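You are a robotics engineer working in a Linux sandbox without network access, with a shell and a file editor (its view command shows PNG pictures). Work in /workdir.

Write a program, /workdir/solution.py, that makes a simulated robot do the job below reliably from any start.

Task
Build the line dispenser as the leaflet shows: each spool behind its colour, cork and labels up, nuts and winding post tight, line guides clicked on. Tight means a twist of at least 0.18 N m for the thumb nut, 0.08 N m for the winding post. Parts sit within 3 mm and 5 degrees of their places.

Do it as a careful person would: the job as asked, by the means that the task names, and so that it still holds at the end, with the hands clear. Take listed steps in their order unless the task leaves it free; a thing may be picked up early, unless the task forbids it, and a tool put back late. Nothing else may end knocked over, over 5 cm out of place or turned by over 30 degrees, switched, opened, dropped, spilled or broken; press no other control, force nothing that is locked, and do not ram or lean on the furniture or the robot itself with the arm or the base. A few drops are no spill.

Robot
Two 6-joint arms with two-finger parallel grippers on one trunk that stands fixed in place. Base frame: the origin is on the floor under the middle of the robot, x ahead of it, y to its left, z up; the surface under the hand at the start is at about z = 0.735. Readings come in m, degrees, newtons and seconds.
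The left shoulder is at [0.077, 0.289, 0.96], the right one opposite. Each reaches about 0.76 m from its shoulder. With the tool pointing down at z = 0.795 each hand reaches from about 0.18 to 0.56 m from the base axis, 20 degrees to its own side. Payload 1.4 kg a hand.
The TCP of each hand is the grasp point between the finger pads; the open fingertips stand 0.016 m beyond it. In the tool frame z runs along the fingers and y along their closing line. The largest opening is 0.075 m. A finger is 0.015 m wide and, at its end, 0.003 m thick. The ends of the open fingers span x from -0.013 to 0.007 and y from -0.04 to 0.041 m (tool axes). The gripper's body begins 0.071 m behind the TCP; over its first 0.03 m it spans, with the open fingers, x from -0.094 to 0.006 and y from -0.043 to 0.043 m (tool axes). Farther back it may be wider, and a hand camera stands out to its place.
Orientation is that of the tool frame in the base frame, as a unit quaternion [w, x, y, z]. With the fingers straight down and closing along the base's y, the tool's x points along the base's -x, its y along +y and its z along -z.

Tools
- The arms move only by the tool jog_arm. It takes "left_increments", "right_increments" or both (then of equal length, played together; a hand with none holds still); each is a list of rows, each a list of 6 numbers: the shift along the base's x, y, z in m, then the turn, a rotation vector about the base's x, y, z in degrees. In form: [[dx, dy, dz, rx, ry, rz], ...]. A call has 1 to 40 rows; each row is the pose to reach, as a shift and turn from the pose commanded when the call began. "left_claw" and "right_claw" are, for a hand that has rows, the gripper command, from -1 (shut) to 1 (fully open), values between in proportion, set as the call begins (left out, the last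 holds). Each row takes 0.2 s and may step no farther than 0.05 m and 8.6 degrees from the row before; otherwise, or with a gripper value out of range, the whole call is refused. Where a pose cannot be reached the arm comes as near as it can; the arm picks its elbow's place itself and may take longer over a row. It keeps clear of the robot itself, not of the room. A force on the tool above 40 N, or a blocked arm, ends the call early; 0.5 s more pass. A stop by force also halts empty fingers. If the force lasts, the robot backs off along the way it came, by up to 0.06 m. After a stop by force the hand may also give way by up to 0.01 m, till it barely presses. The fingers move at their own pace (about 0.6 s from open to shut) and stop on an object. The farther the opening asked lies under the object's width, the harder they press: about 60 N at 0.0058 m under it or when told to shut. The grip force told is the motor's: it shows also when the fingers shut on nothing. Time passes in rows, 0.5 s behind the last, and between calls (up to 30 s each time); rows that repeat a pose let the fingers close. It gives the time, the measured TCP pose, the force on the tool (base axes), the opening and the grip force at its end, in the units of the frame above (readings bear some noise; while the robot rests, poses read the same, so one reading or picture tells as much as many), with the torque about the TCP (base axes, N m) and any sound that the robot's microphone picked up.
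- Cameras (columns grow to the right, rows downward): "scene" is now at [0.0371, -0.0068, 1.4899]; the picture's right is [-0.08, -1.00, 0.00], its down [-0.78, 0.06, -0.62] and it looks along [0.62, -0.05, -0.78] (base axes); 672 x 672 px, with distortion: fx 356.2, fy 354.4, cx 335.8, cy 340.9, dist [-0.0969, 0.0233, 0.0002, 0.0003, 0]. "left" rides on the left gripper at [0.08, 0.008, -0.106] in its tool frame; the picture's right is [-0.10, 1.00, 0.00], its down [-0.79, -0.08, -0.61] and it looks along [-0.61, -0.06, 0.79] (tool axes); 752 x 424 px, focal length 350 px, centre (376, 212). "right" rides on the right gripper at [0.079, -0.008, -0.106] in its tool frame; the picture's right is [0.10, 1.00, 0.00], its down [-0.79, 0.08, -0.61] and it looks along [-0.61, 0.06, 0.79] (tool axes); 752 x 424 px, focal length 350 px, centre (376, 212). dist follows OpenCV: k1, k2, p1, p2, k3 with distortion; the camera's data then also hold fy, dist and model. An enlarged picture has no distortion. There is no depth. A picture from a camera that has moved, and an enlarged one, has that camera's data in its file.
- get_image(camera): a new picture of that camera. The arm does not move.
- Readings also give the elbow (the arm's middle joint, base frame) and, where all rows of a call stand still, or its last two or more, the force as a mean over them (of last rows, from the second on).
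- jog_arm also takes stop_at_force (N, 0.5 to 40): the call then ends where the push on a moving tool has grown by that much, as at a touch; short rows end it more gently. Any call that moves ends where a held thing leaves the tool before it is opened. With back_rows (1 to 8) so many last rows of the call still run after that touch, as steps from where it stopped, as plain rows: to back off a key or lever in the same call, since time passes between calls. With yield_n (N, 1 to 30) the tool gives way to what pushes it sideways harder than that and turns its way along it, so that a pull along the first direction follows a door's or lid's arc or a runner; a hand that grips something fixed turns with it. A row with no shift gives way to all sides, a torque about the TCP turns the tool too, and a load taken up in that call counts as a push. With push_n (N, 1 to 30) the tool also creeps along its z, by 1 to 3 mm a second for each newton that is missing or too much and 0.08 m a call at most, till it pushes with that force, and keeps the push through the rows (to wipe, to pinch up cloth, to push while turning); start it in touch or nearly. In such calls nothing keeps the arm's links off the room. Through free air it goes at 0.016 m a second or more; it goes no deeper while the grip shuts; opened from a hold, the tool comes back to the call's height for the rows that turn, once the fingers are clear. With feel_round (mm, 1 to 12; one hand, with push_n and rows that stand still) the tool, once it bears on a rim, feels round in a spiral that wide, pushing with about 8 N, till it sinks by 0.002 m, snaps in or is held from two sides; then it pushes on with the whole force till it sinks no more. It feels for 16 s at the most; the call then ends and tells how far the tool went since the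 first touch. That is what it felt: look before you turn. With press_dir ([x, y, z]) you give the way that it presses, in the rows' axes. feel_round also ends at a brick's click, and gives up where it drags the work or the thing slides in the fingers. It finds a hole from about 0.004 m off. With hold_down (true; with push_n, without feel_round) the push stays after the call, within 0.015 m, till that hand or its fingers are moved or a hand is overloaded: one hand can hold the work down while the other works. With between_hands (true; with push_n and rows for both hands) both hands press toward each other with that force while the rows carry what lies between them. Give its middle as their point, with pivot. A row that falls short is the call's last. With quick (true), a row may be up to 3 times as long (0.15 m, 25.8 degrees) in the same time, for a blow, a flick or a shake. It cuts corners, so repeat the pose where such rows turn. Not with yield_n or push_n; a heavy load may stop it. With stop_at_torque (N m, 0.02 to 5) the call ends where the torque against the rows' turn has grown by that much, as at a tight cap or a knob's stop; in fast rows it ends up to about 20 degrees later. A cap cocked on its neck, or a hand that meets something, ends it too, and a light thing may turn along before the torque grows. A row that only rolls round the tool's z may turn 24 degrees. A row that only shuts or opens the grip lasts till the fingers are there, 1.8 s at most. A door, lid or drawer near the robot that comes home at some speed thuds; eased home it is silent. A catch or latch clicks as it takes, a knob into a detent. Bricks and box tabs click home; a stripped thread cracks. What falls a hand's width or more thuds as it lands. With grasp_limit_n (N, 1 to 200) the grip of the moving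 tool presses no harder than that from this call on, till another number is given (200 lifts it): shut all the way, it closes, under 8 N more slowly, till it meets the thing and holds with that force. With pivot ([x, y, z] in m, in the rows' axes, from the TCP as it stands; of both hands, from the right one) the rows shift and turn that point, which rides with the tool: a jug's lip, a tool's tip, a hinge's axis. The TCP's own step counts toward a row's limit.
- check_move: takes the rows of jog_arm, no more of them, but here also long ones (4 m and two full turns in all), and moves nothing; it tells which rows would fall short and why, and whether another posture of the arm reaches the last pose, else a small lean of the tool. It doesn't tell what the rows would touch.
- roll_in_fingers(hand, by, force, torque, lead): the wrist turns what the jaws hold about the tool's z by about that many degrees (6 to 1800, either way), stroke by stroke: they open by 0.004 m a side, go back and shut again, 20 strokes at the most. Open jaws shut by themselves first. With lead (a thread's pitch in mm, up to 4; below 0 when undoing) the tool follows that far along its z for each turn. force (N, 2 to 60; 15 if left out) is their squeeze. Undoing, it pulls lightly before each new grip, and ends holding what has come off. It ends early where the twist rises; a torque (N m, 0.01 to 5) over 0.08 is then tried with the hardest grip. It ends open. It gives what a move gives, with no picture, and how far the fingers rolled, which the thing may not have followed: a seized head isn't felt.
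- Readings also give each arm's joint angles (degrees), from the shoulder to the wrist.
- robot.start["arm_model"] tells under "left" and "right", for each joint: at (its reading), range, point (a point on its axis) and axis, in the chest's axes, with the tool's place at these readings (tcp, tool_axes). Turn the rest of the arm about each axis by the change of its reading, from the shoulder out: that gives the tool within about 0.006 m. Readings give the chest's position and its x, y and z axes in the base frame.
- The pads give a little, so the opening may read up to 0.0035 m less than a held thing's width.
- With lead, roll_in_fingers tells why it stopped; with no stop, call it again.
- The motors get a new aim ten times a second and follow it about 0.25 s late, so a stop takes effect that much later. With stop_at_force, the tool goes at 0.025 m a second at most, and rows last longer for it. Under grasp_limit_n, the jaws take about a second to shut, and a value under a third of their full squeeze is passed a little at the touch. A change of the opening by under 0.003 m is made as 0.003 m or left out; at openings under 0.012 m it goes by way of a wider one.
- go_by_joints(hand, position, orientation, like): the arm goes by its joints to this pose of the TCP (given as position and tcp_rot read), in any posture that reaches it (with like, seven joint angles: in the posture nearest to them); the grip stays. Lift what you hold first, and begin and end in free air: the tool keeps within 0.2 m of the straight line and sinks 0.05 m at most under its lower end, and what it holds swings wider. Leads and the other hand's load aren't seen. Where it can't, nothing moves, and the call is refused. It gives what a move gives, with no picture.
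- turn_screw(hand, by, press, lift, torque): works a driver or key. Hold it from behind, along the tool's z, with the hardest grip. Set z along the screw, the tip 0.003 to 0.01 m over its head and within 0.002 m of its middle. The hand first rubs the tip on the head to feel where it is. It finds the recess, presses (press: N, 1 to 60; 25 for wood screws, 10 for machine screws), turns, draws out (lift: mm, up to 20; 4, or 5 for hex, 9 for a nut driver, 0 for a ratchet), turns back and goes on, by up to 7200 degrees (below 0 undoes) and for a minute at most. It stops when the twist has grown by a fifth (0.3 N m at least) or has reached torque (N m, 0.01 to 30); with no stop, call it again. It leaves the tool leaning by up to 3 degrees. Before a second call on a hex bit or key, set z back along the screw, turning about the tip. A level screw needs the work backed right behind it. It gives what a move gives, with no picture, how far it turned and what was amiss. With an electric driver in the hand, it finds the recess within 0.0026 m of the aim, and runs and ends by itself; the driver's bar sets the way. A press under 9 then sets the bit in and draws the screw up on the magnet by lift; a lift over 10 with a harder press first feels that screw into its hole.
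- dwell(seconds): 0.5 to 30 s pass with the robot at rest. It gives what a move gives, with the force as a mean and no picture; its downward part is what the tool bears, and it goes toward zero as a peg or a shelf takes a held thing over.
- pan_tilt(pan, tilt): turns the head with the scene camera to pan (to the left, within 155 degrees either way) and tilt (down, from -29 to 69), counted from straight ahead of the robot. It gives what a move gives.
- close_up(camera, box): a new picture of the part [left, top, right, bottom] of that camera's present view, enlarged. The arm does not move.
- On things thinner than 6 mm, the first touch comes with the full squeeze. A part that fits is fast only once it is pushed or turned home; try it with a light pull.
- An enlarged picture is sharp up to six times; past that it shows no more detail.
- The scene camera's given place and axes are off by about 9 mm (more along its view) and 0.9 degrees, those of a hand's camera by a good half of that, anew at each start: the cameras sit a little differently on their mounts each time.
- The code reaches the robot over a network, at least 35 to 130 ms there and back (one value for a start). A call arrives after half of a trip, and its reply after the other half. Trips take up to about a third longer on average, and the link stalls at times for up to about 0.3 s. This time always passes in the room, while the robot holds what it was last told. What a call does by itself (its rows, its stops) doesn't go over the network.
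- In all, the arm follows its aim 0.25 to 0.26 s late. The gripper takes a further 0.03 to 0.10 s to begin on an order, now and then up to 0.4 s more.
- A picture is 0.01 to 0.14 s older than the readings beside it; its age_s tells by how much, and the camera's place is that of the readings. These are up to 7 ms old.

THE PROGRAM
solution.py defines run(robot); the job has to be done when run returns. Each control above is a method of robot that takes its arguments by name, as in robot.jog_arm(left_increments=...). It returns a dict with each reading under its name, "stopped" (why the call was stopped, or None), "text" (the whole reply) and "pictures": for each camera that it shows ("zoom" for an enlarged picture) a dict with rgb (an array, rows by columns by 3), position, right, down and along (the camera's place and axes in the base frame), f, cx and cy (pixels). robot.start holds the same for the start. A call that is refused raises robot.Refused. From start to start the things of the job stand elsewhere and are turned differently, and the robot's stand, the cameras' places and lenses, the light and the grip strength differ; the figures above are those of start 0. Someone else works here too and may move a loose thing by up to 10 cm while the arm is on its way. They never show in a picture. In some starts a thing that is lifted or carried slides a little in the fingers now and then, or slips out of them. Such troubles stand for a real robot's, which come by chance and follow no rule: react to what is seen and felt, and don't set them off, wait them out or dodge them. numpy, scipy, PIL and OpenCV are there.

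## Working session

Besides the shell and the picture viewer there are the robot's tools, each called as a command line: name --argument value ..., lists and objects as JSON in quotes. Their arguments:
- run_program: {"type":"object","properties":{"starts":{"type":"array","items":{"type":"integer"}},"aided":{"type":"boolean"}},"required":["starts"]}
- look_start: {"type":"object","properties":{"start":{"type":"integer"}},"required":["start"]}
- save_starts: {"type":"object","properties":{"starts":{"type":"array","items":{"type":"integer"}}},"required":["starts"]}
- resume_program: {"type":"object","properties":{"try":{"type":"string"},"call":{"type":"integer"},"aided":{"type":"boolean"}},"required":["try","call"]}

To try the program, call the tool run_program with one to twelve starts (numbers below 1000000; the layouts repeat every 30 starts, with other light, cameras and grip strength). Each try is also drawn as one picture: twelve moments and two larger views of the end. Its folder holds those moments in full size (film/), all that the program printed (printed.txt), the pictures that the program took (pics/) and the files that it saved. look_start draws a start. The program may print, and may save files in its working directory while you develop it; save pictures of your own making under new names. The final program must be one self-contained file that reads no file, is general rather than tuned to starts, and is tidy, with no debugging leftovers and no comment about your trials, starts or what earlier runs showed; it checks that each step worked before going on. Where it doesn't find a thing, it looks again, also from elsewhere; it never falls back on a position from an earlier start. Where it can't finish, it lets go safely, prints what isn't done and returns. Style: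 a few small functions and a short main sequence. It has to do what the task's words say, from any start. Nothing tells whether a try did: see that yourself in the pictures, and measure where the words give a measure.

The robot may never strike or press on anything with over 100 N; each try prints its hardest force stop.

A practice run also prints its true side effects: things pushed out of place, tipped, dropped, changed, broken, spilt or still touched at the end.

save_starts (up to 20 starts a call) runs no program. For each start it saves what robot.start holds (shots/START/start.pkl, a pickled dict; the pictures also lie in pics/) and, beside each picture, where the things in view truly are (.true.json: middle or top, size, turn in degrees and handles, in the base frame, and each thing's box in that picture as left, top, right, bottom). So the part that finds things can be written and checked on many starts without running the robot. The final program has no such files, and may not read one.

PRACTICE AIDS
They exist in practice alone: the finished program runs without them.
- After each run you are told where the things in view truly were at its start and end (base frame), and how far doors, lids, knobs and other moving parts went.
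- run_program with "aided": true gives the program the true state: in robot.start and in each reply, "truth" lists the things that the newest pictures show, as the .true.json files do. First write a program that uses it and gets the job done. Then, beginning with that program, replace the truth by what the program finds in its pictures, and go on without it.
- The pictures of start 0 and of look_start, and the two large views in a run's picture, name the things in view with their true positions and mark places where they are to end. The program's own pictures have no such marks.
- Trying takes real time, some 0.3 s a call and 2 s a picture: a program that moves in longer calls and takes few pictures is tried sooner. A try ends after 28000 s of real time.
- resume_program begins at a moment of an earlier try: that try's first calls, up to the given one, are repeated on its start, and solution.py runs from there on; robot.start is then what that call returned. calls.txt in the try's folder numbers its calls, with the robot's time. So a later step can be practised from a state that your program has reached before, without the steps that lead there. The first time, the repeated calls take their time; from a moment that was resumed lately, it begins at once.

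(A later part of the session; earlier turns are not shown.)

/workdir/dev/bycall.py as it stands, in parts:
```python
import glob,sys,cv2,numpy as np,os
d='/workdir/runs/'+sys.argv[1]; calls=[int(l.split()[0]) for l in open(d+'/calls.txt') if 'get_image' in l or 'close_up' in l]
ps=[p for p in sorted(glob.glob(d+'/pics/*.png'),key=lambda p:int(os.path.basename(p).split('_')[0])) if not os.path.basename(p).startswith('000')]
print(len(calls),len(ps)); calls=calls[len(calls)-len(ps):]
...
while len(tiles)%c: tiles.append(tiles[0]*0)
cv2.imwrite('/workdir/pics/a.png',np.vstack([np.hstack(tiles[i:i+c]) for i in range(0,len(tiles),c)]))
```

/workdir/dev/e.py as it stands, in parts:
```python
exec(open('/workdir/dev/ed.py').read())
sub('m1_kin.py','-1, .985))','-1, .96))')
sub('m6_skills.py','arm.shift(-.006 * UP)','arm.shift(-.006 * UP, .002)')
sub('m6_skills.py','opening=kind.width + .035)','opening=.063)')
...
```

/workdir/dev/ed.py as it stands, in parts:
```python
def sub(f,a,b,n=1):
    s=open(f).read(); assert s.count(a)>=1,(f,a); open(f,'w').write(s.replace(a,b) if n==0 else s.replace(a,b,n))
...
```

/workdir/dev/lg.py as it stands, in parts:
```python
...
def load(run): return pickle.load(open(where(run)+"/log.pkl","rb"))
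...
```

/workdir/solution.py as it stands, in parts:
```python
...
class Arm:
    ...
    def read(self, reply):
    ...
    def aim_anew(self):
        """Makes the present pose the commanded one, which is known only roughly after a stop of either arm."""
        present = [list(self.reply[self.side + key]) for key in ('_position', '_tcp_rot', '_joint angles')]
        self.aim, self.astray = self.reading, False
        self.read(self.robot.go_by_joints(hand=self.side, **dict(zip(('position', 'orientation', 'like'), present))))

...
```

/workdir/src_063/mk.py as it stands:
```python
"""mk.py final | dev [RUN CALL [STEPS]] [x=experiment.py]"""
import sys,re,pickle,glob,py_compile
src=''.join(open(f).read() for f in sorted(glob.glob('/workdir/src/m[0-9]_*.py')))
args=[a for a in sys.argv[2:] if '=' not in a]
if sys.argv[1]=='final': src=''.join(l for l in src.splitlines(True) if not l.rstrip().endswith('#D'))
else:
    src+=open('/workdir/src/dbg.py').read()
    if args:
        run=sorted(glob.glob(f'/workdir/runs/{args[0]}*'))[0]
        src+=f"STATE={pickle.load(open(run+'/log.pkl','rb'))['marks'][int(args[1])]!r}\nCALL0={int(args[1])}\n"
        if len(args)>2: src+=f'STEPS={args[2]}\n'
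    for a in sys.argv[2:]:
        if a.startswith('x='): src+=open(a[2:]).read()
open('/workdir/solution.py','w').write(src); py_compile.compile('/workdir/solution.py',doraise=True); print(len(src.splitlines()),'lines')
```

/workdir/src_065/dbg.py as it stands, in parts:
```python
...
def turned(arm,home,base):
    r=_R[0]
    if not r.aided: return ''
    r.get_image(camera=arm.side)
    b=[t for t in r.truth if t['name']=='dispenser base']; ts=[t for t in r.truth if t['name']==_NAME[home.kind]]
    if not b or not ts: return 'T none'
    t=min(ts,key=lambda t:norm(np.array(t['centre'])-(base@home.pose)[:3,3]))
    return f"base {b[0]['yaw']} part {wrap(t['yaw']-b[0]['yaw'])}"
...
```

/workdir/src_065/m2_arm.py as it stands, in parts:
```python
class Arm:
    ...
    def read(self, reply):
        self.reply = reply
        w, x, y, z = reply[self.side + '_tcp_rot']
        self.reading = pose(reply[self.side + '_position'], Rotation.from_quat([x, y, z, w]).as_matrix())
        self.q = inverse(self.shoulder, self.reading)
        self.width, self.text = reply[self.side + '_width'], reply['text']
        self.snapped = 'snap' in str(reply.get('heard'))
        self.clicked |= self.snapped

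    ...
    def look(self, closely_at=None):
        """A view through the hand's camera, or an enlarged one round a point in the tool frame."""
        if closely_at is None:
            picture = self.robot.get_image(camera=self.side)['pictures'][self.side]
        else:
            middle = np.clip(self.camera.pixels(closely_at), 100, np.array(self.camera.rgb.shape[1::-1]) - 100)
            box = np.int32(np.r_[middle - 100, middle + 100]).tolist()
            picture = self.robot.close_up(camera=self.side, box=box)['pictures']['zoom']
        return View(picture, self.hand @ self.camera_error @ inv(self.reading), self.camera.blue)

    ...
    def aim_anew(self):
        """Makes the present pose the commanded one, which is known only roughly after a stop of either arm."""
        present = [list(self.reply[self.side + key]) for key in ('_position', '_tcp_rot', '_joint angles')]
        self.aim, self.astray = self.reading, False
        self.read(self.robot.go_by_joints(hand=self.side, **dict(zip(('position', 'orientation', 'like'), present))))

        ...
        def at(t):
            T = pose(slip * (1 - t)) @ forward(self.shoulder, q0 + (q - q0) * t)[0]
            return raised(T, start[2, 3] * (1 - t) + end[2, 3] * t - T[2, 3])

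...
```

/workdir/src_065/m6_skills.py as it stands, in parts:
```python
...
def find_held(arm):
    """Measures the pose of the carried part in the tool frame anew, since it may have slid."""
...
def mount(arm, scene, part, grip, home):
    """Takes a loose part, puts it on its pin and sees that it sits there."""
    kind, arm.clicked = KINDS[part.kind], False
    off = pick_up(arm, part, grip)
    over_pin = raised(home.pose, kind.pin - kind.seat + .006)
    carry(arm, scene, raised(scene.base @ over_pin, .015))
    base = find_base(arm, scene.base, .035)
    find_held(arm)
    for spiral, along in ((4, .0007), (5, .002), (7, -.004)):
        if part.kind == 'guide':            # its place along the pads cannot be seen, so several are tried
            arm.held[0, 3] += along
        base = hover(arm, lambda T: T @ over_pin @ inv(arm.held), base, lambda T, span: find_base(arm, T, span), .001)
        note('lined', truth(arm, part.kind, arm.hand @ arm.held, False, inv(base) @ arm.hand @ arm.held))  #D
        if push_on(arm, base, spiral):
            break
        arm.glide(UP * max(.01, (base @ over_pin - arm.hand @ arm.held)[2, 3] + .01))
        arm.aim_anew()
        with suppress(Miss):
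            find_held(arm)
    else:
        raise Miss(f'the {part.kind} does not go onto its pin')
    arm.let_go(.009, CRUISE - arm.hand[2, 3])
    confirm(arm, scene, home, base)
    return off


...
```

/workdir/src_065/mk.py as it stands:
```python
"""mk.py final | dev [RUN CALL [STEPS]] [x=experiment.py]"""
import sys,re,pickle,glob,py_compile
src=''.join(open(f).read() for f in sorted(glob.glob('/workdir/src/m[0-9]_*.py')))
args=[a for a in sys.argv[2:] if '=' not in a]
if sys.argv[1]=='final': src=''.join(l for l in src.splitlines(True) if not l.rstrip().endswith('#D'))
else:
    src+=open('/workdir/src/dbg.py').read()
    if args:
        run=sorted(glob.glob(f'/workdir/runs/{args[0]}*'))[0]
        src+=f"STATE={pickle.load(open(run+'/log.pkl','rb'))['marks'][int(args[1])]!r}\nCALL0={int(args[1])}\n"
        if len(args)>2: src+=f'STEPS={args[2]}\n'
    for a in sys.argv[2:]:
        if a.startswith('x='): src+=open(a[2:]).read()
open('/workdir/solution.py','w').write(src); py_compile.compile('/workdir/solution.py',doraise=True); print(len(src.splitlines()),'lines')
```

View /workdir/pics/ends065a.png

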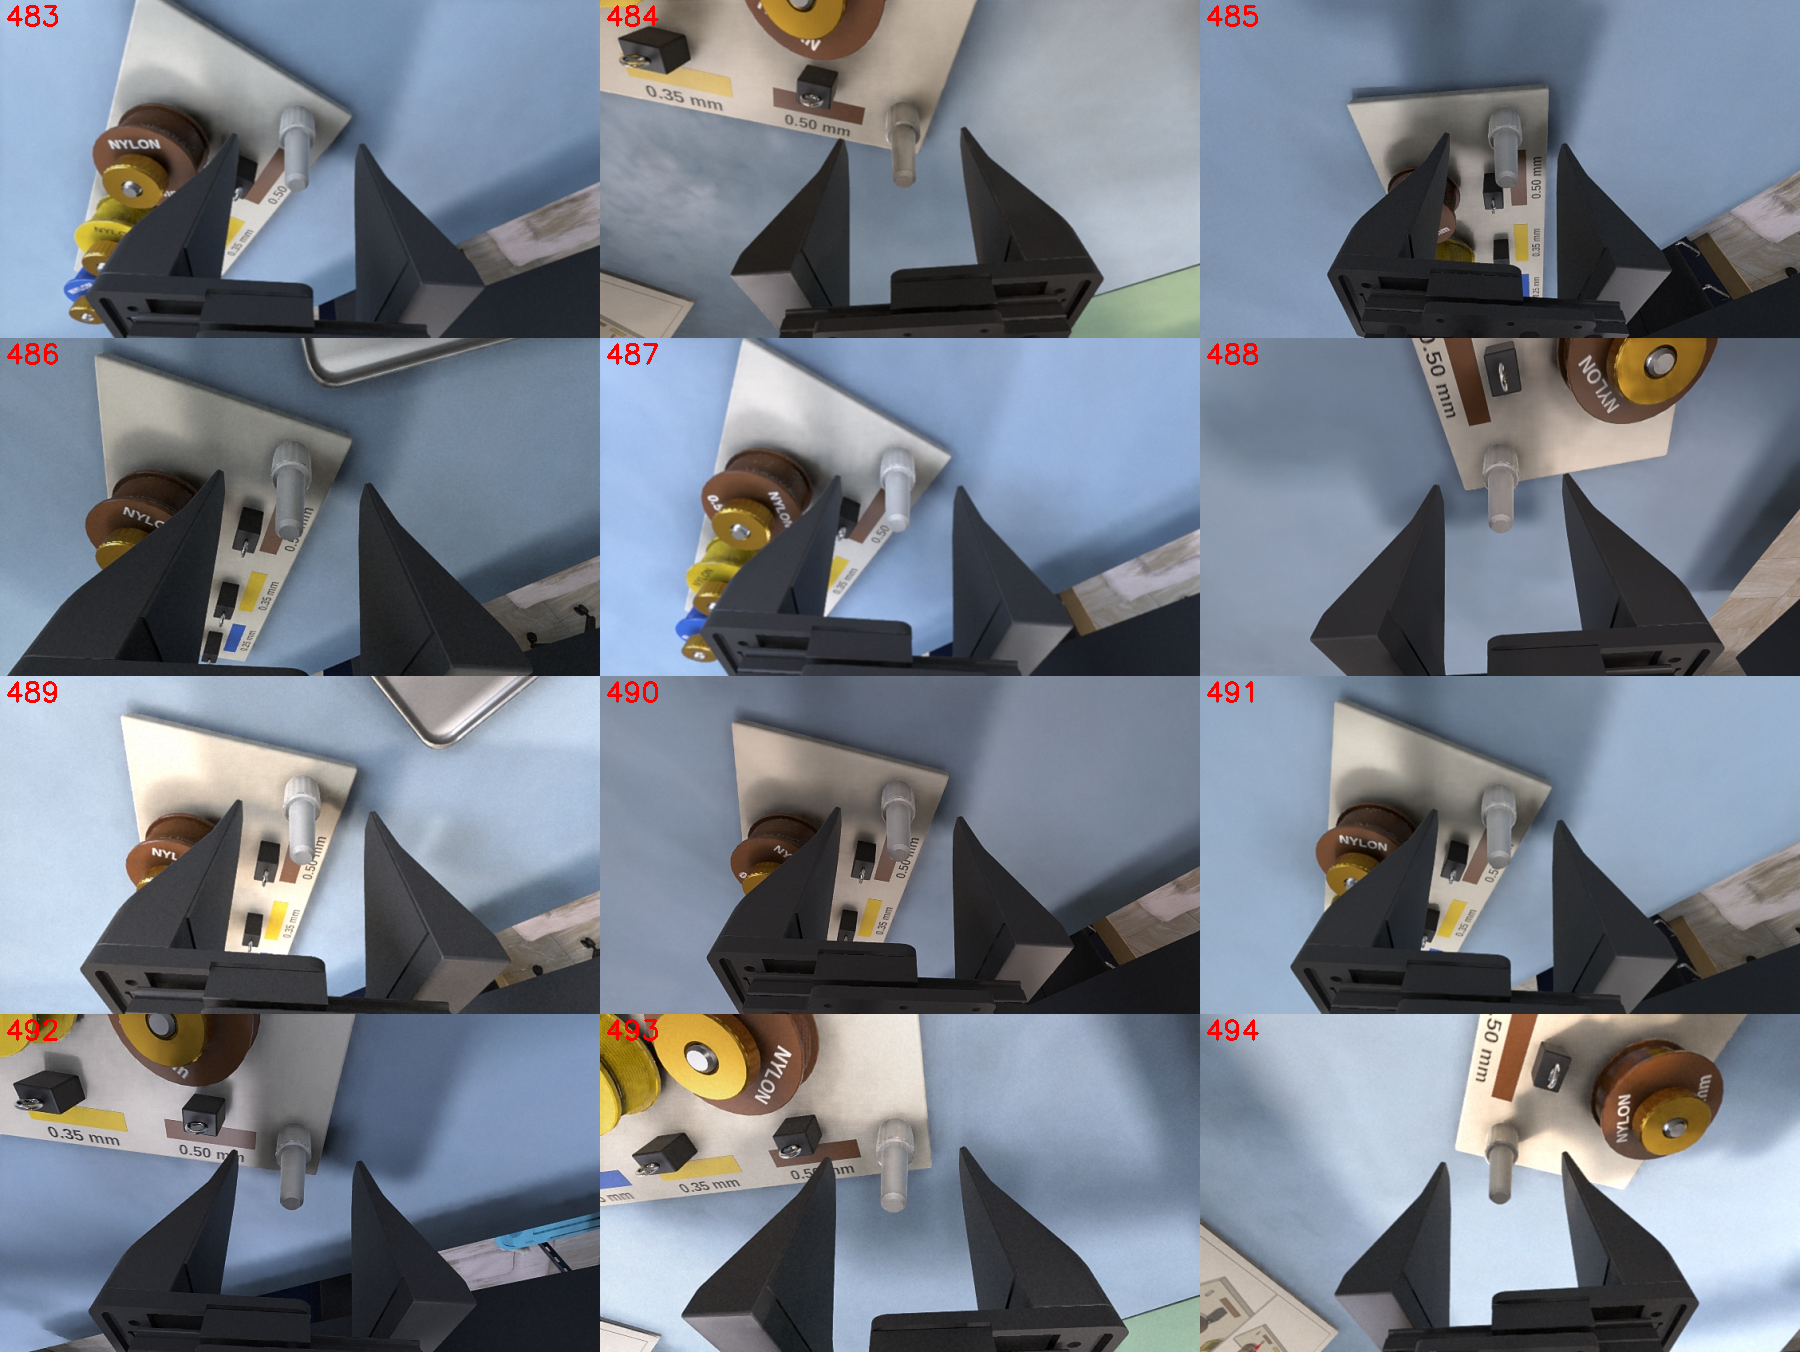

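View /workdir/pics/ends065b.png

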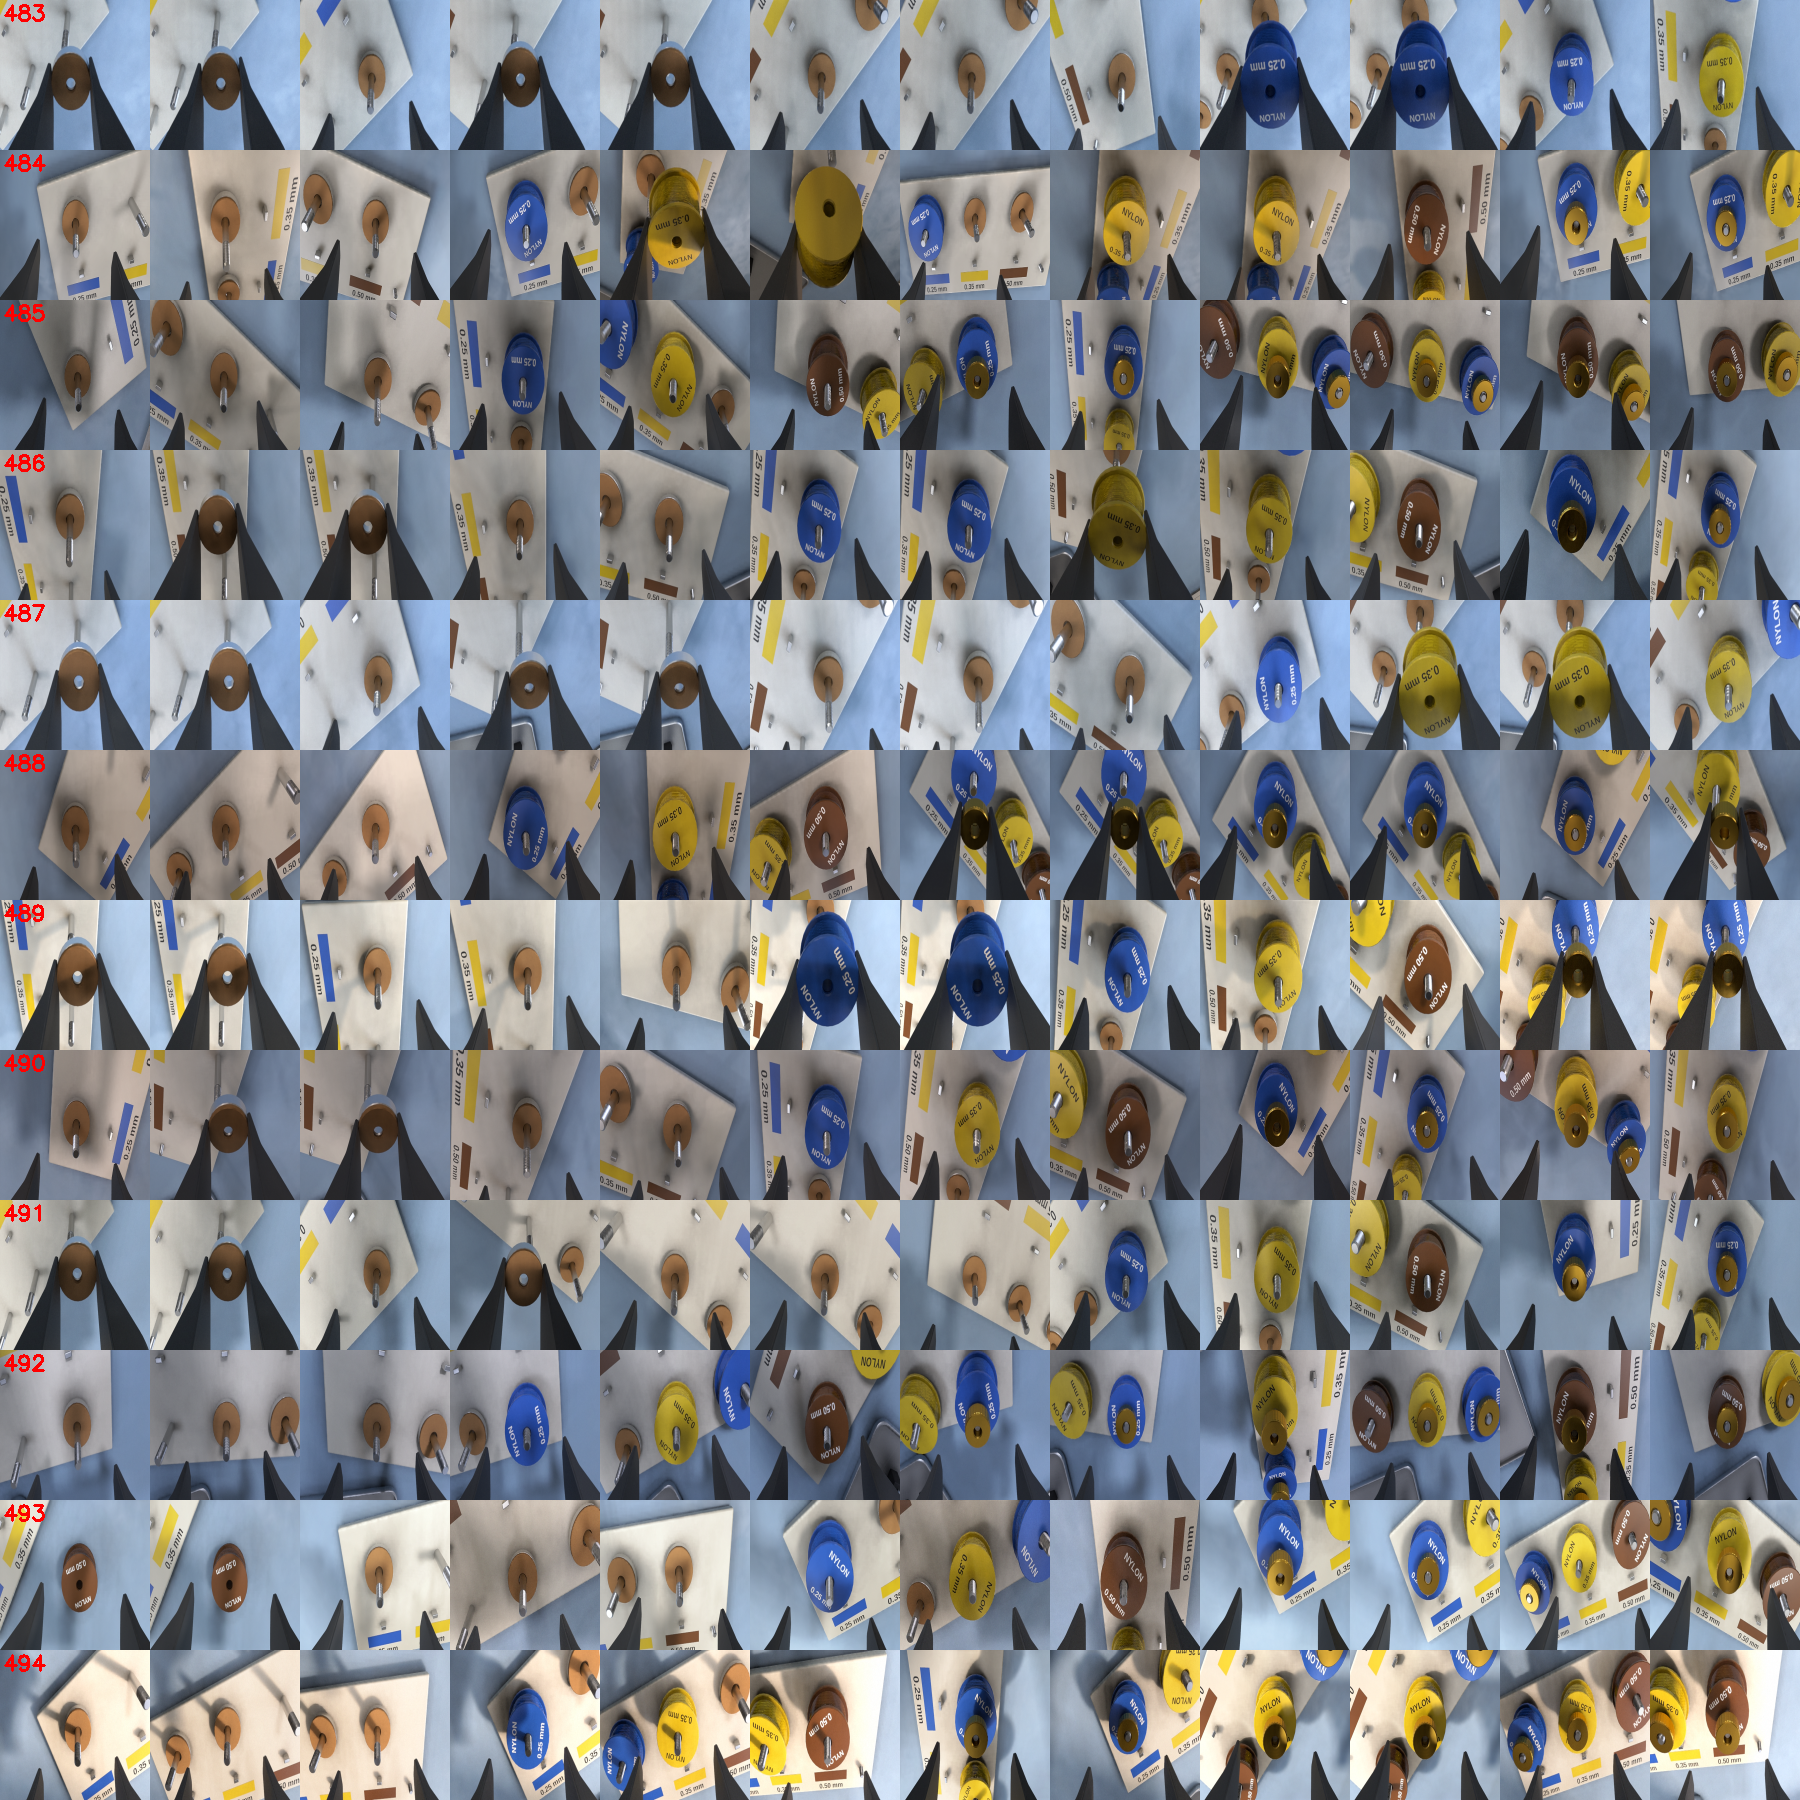

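```bash
cd /workdir; cat > dev/segs.py <<'E'
"""segs.py NNN: splits final-build tries at the surveys; sheets of the short looking moves and what came before them"""
import glob,sys,os,json,cv2,numpy as np
rows=[]
for d in sorted(glob.glob(f'/workdir/runs/{sys.argv[1]}_start*')):
    calls=[l.split() for l in open(d+'/calls.txt')]; calls=[(int(c[0]),float(c[1]),c[3]) for c in calls]
    ps=sorted(glob.glob(d+'/pics/*.png'),key=lambda p:int(os.path.basename(p).split('_')[0]))
    pc=[c for c in calls if c[2] in('get_image','close_up')]
    ps=ps[len(ps)-len(pc):]; at={}
    for c,p in zip(pc,ps):
        j=json.load(open(p[:-3]+'json')); j=j.get('camera',j) if 'position' not in j else j
        at[c[0]]=(p,j['position'][2]>1.3)
    marks=[n for n in at if at[n][1] and not(n-1 in at and at[n-1][1])]+[calls[-1][0]+1]
    out=[]; tiles=[]
    for a,b in zip(marks,marks[1:]):
        pics=[at[n][0] for n in range(a+2,b) if n in at]; z=[p for p in pics if 'zoom' in p]
        g=sum(c[2]=='go_by_joints' for c in calls[a-1:b-1]); side=next((s[0] for p in pics for s in('left','right') if s in os.path.basename(p)),'?')
        ex=len(pics)==2 and len(z)==1 and b-a<12
        out.append(f"{a}:{side}{'EX' if ex else ''}{b-a}/{len(z)}"+(f'g{g}' if g>1 else ''))
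        if ex:
            t=cv2.resize(cv2.imread(z[0]),(150,150),interpolation=cv2.INTER_AREA); cv2.putText(t,f'{d[-3:]}@{a}',(3,14),0,.5,(0,0,255),1); rows.append(t)
    print(d[-3:],' '.join(out))
rows+=[rows[0]*0]*(-len(rows)%11)
cv2.imwrite('/workdir/pics/a.png',np.vstack([np.hstack(rows[i:i+11]) for i in range(0,len(rows),11)]))
E
python dev/segs.py 065
```

```text
483 6:l15/0 21:r14/0 35:l26/0 61:l22/0 83:l27/3 110:l23/2 133:l27/3 160:l25/2 185:l33/3 218:l32/3 250:l22/1 272:l29/3 301:l29/3 330:r31/4 361:l113/1g2 474:r27/3 501:l113/1g2 614:r27/3 641:r112/1g2 753:r19/3 772:rEX7/1 779:r32/3 811:r31/3 842:r30/2g2 872:r28/3 900:r68/1g2
484 6:l15/0 21:r14/0 35:r23/0 58:l28/0 86:l24/2 110:l21/1 131:r30/3 161:l23/2 184:l27/3 211:r24/1 235:r31/4 266:r32/4 298:l14/1 312:r18/4 330:lEX7/1 337:l81/5g4 418:r18/4 436:lEX7/1 443:l25/2 468:lEX7/1 475:lEX7/1 482:l18/1g2 500:lEX7/1 507:l33/5 540:l31/3 571:r30/3 601:r113/1g2 714:r29/4 743:r114/1g2 857:r30/4 887:r113/1g2 1000:r29/2g2 1029:r31/2g2 1060:r31/3 1091:r32/3 1123:l68/1g2
485 6:l15/0 21:r14/0 35:r23/2 58:l29/0 87:r21/1 108:l26/0 134:r30/3g2 164:l22/1 186:l33/4 219:l18/2 237:l26/2 263:l21/1 284:r32/4 316:l24/2 340:l31/3 371:l19/2 390:l24/2 414:l31/3 445:l24/2 469:r29/4 498:r37/5 535:l113/1g2 648:r14/1 662:rEX7/1 669:rEX7/1 676:r28/4 704:r113/1g2 817:r24/2 841:r29/3 870:r113/1g2 983:r28/2 1011:r46/2g5 1057:r34/3g2 1091:r33/4 1124:r68/1g2
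486 6:l15/0 21:r14/0 35:l29/0g2 64:r24/0 88:l34/3 122:l26/2 148:l32/3 180:l16/2 196:l23/2 219:l14/1 233:r18/4 251:lEX7/1 258:lEX7/1 265:l31/3 296:l27/3 323:l29/4 352:l31/3 383:r31/4 414:l112/1g2 526:r35/4 561:l113/1g2 674:r30/3 704:r112/1g2 816:r29/2g2 845:r29/2 874:r45/2g6 919:r30/3 949:r68/1g2
487 6:l15/0 21:r14/0 35:l27/0 62:l26/0g2 88:l22/0 110:l27/3 137:l31/3 168:l22/1 190:l18/2 208:l23/2 231:l27/3 258:l29/3 287:l27/3 314:l27/3 341:r29/3 370:l113/1g2 483:r29/4 512:l113/1g2 625:r24/1 649:r14/1 663:r18/4 681:rEX7/1 688:r29/3 717:r114/1g2 831:r32/3 863:r34/3 897:r28/2 925:r30/4 955:r69/1g2
488 6:l15/0 21:r14/0 35:l27/0 62:l25/0 87:l20/0 107:l27/3 134:l22/2 156:l29/3 185:l23/2 208:l29/3 237:l31/4 268:l15/2 283:l14/1 297:l14/1 311:l22/2 333:l31/4 364:l20/1g2 384:l18/4 402:lEX7/1 409:l27/3 436:r27/4 463:l112/1g2 575:r27/3 602:l113/1g2 715:r23/2 738:l35/3 773:l113/1g2 886:r29/3 915:r31/3 946:r24/2 970:l31/2g2 1001:r25/2 1026:l31/4g2 1057:l68/1g2
489 6:l15/0 21:r14/0 35:l25/0 60:l22/0 82:l30/3 112:r24/2 136:l29/3 165:l29/5 194:l29/3 223:l27/3 250:l28/3 278:l29/3 307:r29/4 336:l112/1g2 448:r31/3 479:l113/1g2 592:r32/3 624:r114/1g2 738:r30/2 768:r30/2 798:r27/2g2 825:r30/3 855:r68/1g2
490 6:l15/0 21:r14/0 35:r23/2 58:l27/0 85:r31/3 116:l33/4 149:l26/2 175:l31/4 206:l33/4 239:l20/3 259:l22/1 281:l31/4 312:l35/3 347:r27/8 374:l18/4 392:rEX7/1 399:rEX7/1 406:r33/4g2 439:l114/1g2 553:r32/4g2 585:l113/1g2 698:r24/2 722:r31/4g2 753:r113/1g2 866:r32/3 898:r31/3g2 929:r32/2 961:r28/3 989:r69/1g2
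491 6:l15/0 21:r14/0 35:r14/1 49:rEX7/1 56:l23/2 79:l26/0 105:r23/2 128:l27/0 155:l27/3 182:r30/3g2 212:l24/1 236:l15/1 251:l26/4 277:l33/3g2 310:r9/1 319:l31/4 350:l25/1 375:l36/4g2 411:l34/4 445:r27/8 472:l18/4 490:rEX7/1 497:rEX7/1 504:r17/2 521:l18/4 539:rEX7/1 546:r36/4 582:l114/1g2 696:r35/5 731:l112/1g2 843:r32/4 875:r113/1g2 988:r30/2 1018:r33/2g2 1051:r30/2 1081:r28/3 1109:r69/1g2
492 6:l15/0 21:r14/0 35:r27/0 62:l29/3 91:l21/1 112:l30/3 142:l25/2 167:l15/2 182:l15/2 197:l13/1 210:l13/1 223:l13/1 236:l15/1 251:l28/3 279:l29/4 308:l33/3 341:l27/3 368:l27/3 395:r24/2 419:l29/4 448:l113/1g2 561:r29/4 590:l113/1g2 703:r23/2 726:r30/4g2 756:l113/1g2 869:r25/2 894:l40/4g2 934:r33/3 967:r31/3 998:r30/4 1028:r69/1g2
493 6:l15/0 21:r14/0 35:l14/1 49:rEX7/1 56:l25/2 81:r25/0g2 106:l25/0 131:r25/2 156:r33/4 189:l21/2g2 210:lEX7/1 217:l29/3 246:r21/1 267:r29/3 296:l22/1 318:r34/4 352:l25/1 377:l31/3 408:l30/3 438:r31/3 469:r113/1g2 582:r53/7g3 635:r18/4 653:rEX7/1 660:r20/1 680:r24/2 704:rEX7/1 711:r19/3 730:rEX7/1 737:r15/1 752:rEX7/1 759:rEX7/1 766:rEX7/1 773:r24/2 797:rEX7/1 804:rEX7/1 811:rEX7/1 818:r28/4 846:r113/1g2 959:r18/3 977:r37/5g2 1014:r18/4 1032:rEX7/1 1039:r9/0 1048:rEX7/1 1055:r19/3 1074:rEX7/1 1081:r21/1 1102:rEX7/1 1109:r25/3 1134:r112/1g2 1246:r60/2g6 1306:r46/2g5 1352:r30/2 1382:r30/4 1412:l68/1g2
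494 6:l15/0 21:r14/0 35:r27/0 62:l24/0 86:l28/3g2 114:l29/3 143:l23/2 166:l27/3 193:l33/3 226:l16/2 242:l24/2 266:l27/3 293:l30/3g2 323:r28/3 351:l113/1g2 464:r24/1 488:r28/3 516:l113/1g2 629:r23/2 652:l29/4 681:l113/1g2 794:r31/3g2 825:r29/2 854:r23/1 877:l30/3 907:r23/1 930:l33/4 963:l69/1g2
```

View /workdir/pics/a.png

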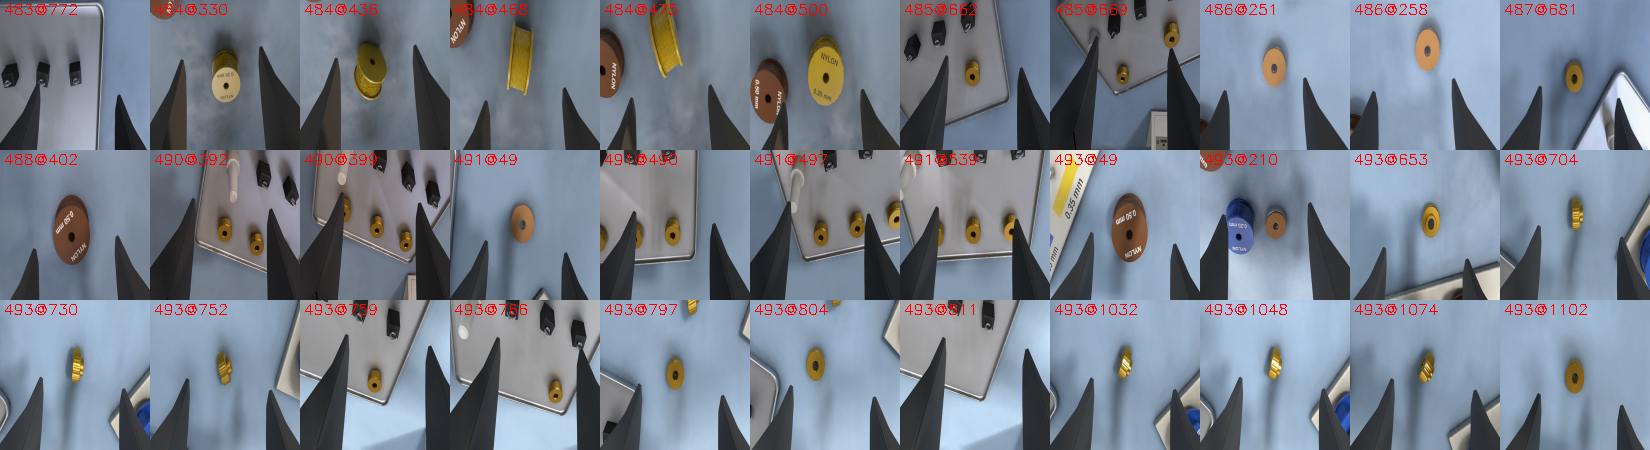

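```bash
cd /workdir; cat > dev/bc.py <<'E'
"""bc.py RUN_start lo-hi[,lo-hi] [w]: pictures by call number, for builds without notes"""
import glob,sys,os,cv2,numpy as np
d='/workdir/runs/'+sys.argv[1]; W=int(sys.argv[3]) if len(sys.argv)>3 else 300
calls=[l.split() for l in open(d+'/calls.txt')]; pc=[int(c[0]) for c in calls if c[3] in('get_image','close_up')]
ps=sorted(glob.glob(d+'/pics/*.png'),key=lambda p:int(os.path.basename(p).split('_')[0])); ps=ps[len(ps)-len(pc):]
T=[]
for r in sys.argv[2].split(','):
    lo,hi=map(int,r.split('-'))
    for n,p in zip(pc,ps):
        if lo<=n<=hi:
            im=cv2.imread(p); s=W/im.shape[1]; im=cv2.resize(im,None,fx=s,fy=s,interpolation=cv2.INTER_AREA); t=np.zeros((W,W,3),np.uint8); t[:im.shape[0],:im.shape[1]]=im[:W,:W]
            cv2.putText(t,str(n),(3,16),0,.6,(0,0,255),2); T.append(t)
k=1800//W; T+=[T[0]*0]*(-len(T)%k); cv2.imwrite('/workdir/pics/a.png',np.vstack([np.hstack(T[i:i+k]) for i in range(0,len(T),k)]))
E
python dev/bc.py 065_start484 339-417 257; sed -n 337,418p runs/065_start484/calls.txt | awk '{printf "%s:%s:%s ",$1,$2,substr($4,1,3)}'
```

```text
337:569.3:clo 338:569.3:clo 339:575.5:go_ 340:580.2:jog 341:580.3:get 342:581.9:jog 343:584.5:jog 344:584.5:clo 345:587.5:jog 346:587.6:clo 347:589.4:jog 348:591.0:jog 349:592.9:jog 350:596.7:jog 351:596.7:get 352:596.9:clo 353:599.9:jog 354:599.9:get 355:602.6:jog 356:602.6:get 357:605.4:jog 358:605.5:get 359:606.6:jog 360:608.2:jog 361:610.6:jog 362:613.2:jog 363:613.9:go_ 364:614.0:clo 365:616.6:jog 366:616.7:get 367:619.5:jog 368:619.5:get 369:622.1:jog 370:622.2:get 371:625.2:jog 372:625.2:get 373:628.2:jog 374:628.2:get 375:631.2:jog 376:631.3:get 377:632.7:jog 378:634.0:jog 379:637.0:jog 380:638.3:jog 381:639.1:go_ 382:639.1:clo 383:641.9:jog 384:642.0:get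 385:645.0:jog 386:645.0:get 387:648.0:jog 388:648.1:get 389:651.1:jog 390:651.1:get 391:654.1:jog 392:654.2:get 393:657.2:jog 394:657.2:get 395:660.2:jog 396:660.3:get 397:663.3:jog 398:663.3:get 399:664.5:jog 400:665.3:go_ 401:669.3:jog 402:672.1:jog 403:673.6:jog 404:675.2:jog 405:676.8:jog 406:678.3:jog 407:679.9:jog 408:681.4:jog 409:682.4:jog 410:683.3:jog 411:685.0:jog 412:685.9:jog 413:686.9:jog 414:688.1:jog 415:689.7:jog 416:690.7:jog 417:695.6:jog 418:695.7:clo 
```

View /workdir/pics/a.png

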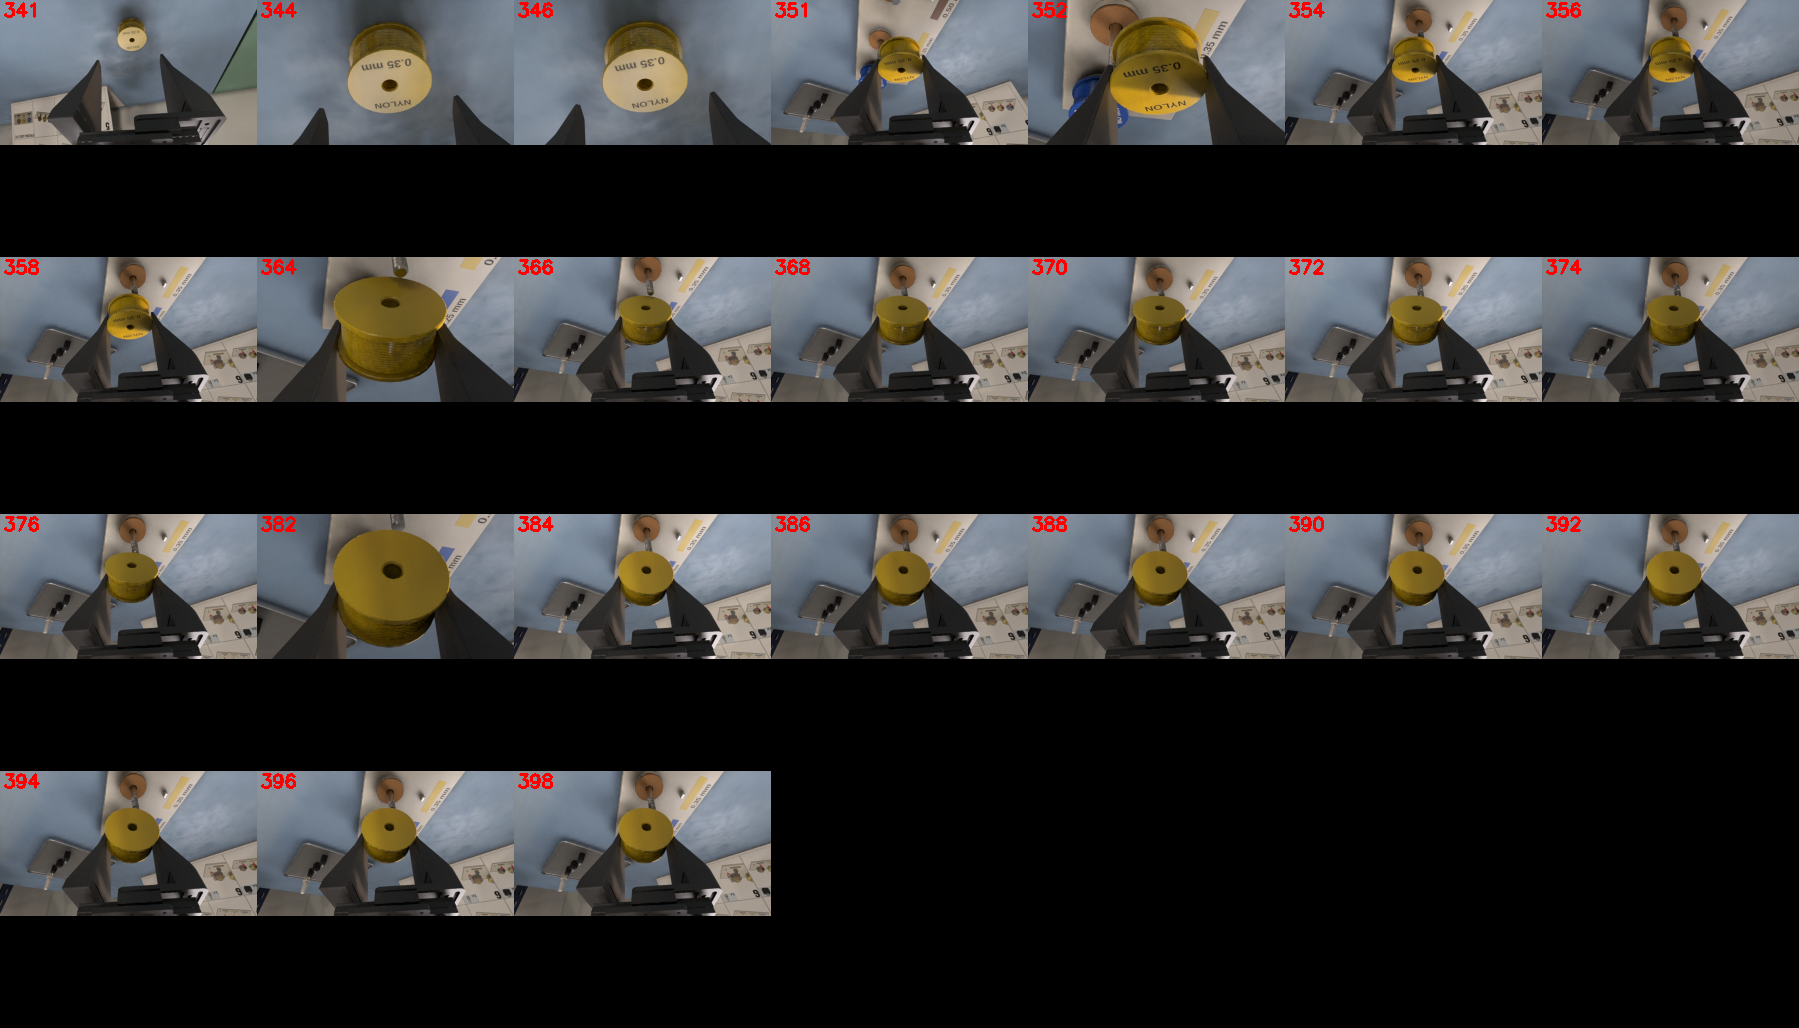

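```bash
cd /workdir; python dev/bc.py 065_start493 584-634,979-1013 257; sed -n '582,635p;977,1014p' runs/065_start493/calls.txt | awk '{printf "%s:%s:%s ",$1,$2,substr($4,1,3)}'; python - <<'E'
import cv2,numpy as np
im=cv2.imread('/workdir/pics/a.png'); keep=im.max((1,2))>0; cv2.imwrite('/workdir/pics/a.png',im[keep])
E
```

```text
582:1020.6:clo 583:1020.7:clo 584:1025.3:go_ 585:1028.5:jog 586:1028.5:get 587:1030.2:jog 588:1032.7:jog 589:1032.8:clo 590:1034.5:jog 591:1036.0:jog 592:1038.0:jog 593:1043.0:jog 594:1043.1:get 595:1043.3:clo 596:1045.9:jog 597:1046.0:get 598:1048.8:jog 599:1048.9:get 600:1050.3:jog 601:1051.5:jog 602:1068.2:jog 603:1069.0:go_ 604:1070.1:jog 605:1070.9:go_ 606:1071.0:clo 607:1073.9:jog 608:1074.0:get 609:1076.8:jog 610:1076.8:get 611:1078.5:jog 612:1079.6:jog 613:1080.6:jog 614:1081.5:jog 615:1082.5:jog 616:1083.5:jog 617:1084.4:jog 618:1085.6:jog 619:1086.5:jog 620:1086.6:get 621:1086.8:clo 622:1088.0:jog 623:1088.1:get 624:1088.2:clo 625:1089.4:jog 626:1089.5:get 627:1089.6:clo 628:1090.8:jog 629:1090.9:get 630:1091.1:clo 631:1091.9:jog 632:1092.7:jog 633:1093.6:jog 634:1098.0:jog 635:1098.0:clo 977:1730.4:clo 978:1730.5:clo 979:1734.4:go_ 980:1737.8:jog 981:1737.8:get 982:1739.2:jog 983:1741.7:jog 984:1741.8:clo 985:1744.6:jog 986:1744.7:clo 987:1747.5:jog 988:1747.5:clo 989:1750.4:jog 990:1750.4:clo 991:1752.1:jog 992:1754.0:jog 993:1755.8:jog 994:1759.0:jog 995:1759.0:get 996:1759.2:clo 997:1760.4:jog 998:1761.2:go_ 999:1764.4:jog 1000:1767.2:jog 1001:1768.7:jog 1002:1770.3:jog 1003:1771.8:jog 1004:1773.4:jog 1005:1774.9:jog 1006:1775.7:jog 1007:1776.6:jog 1008:1778.0:jog 1009:1778.8:jog 1010:1779.7:jog 1011:1781.1:jog 1012:1782.0:jog 1013:1785.4:jog 1014:1785.5:clo 
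```

View /workdir/pics/a.png

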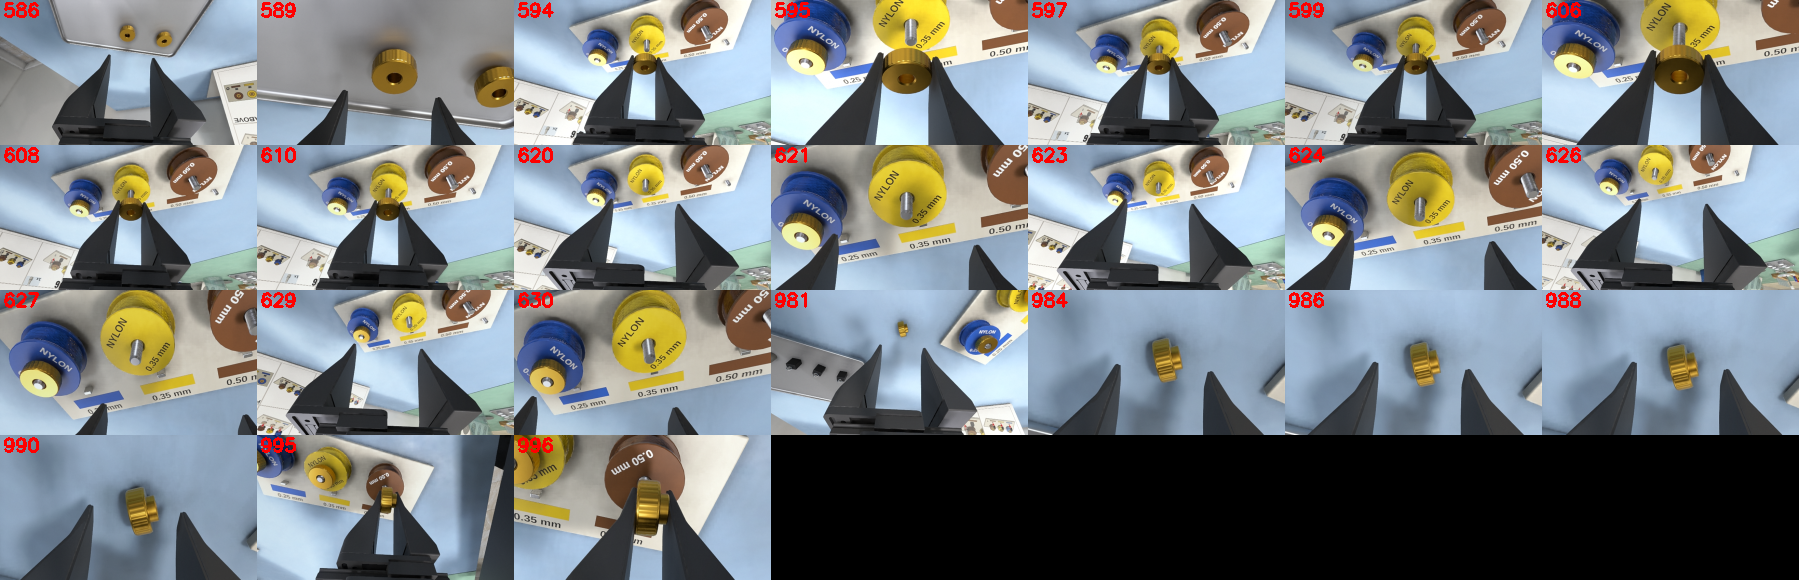

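```bash
cd /workdir/src; python - <<'E'
exec(open('/workdir/dev/ed.py').read())
sub('m6_skills.py',"""        arm.aim_anew()
        with suppress(Miss):
            find_held(arm)
""","""        arm.aim_anew()
        find_held(arm)
""")
E
python mk.py final; cd ..; diff final_v2.py solution.py; cp solution.py final_v3.py
```

```text
1804 lines
1563,1564c1563
<         with suppress(Miss):
<             find_held(arm)
---
>         find_held(arm)
```

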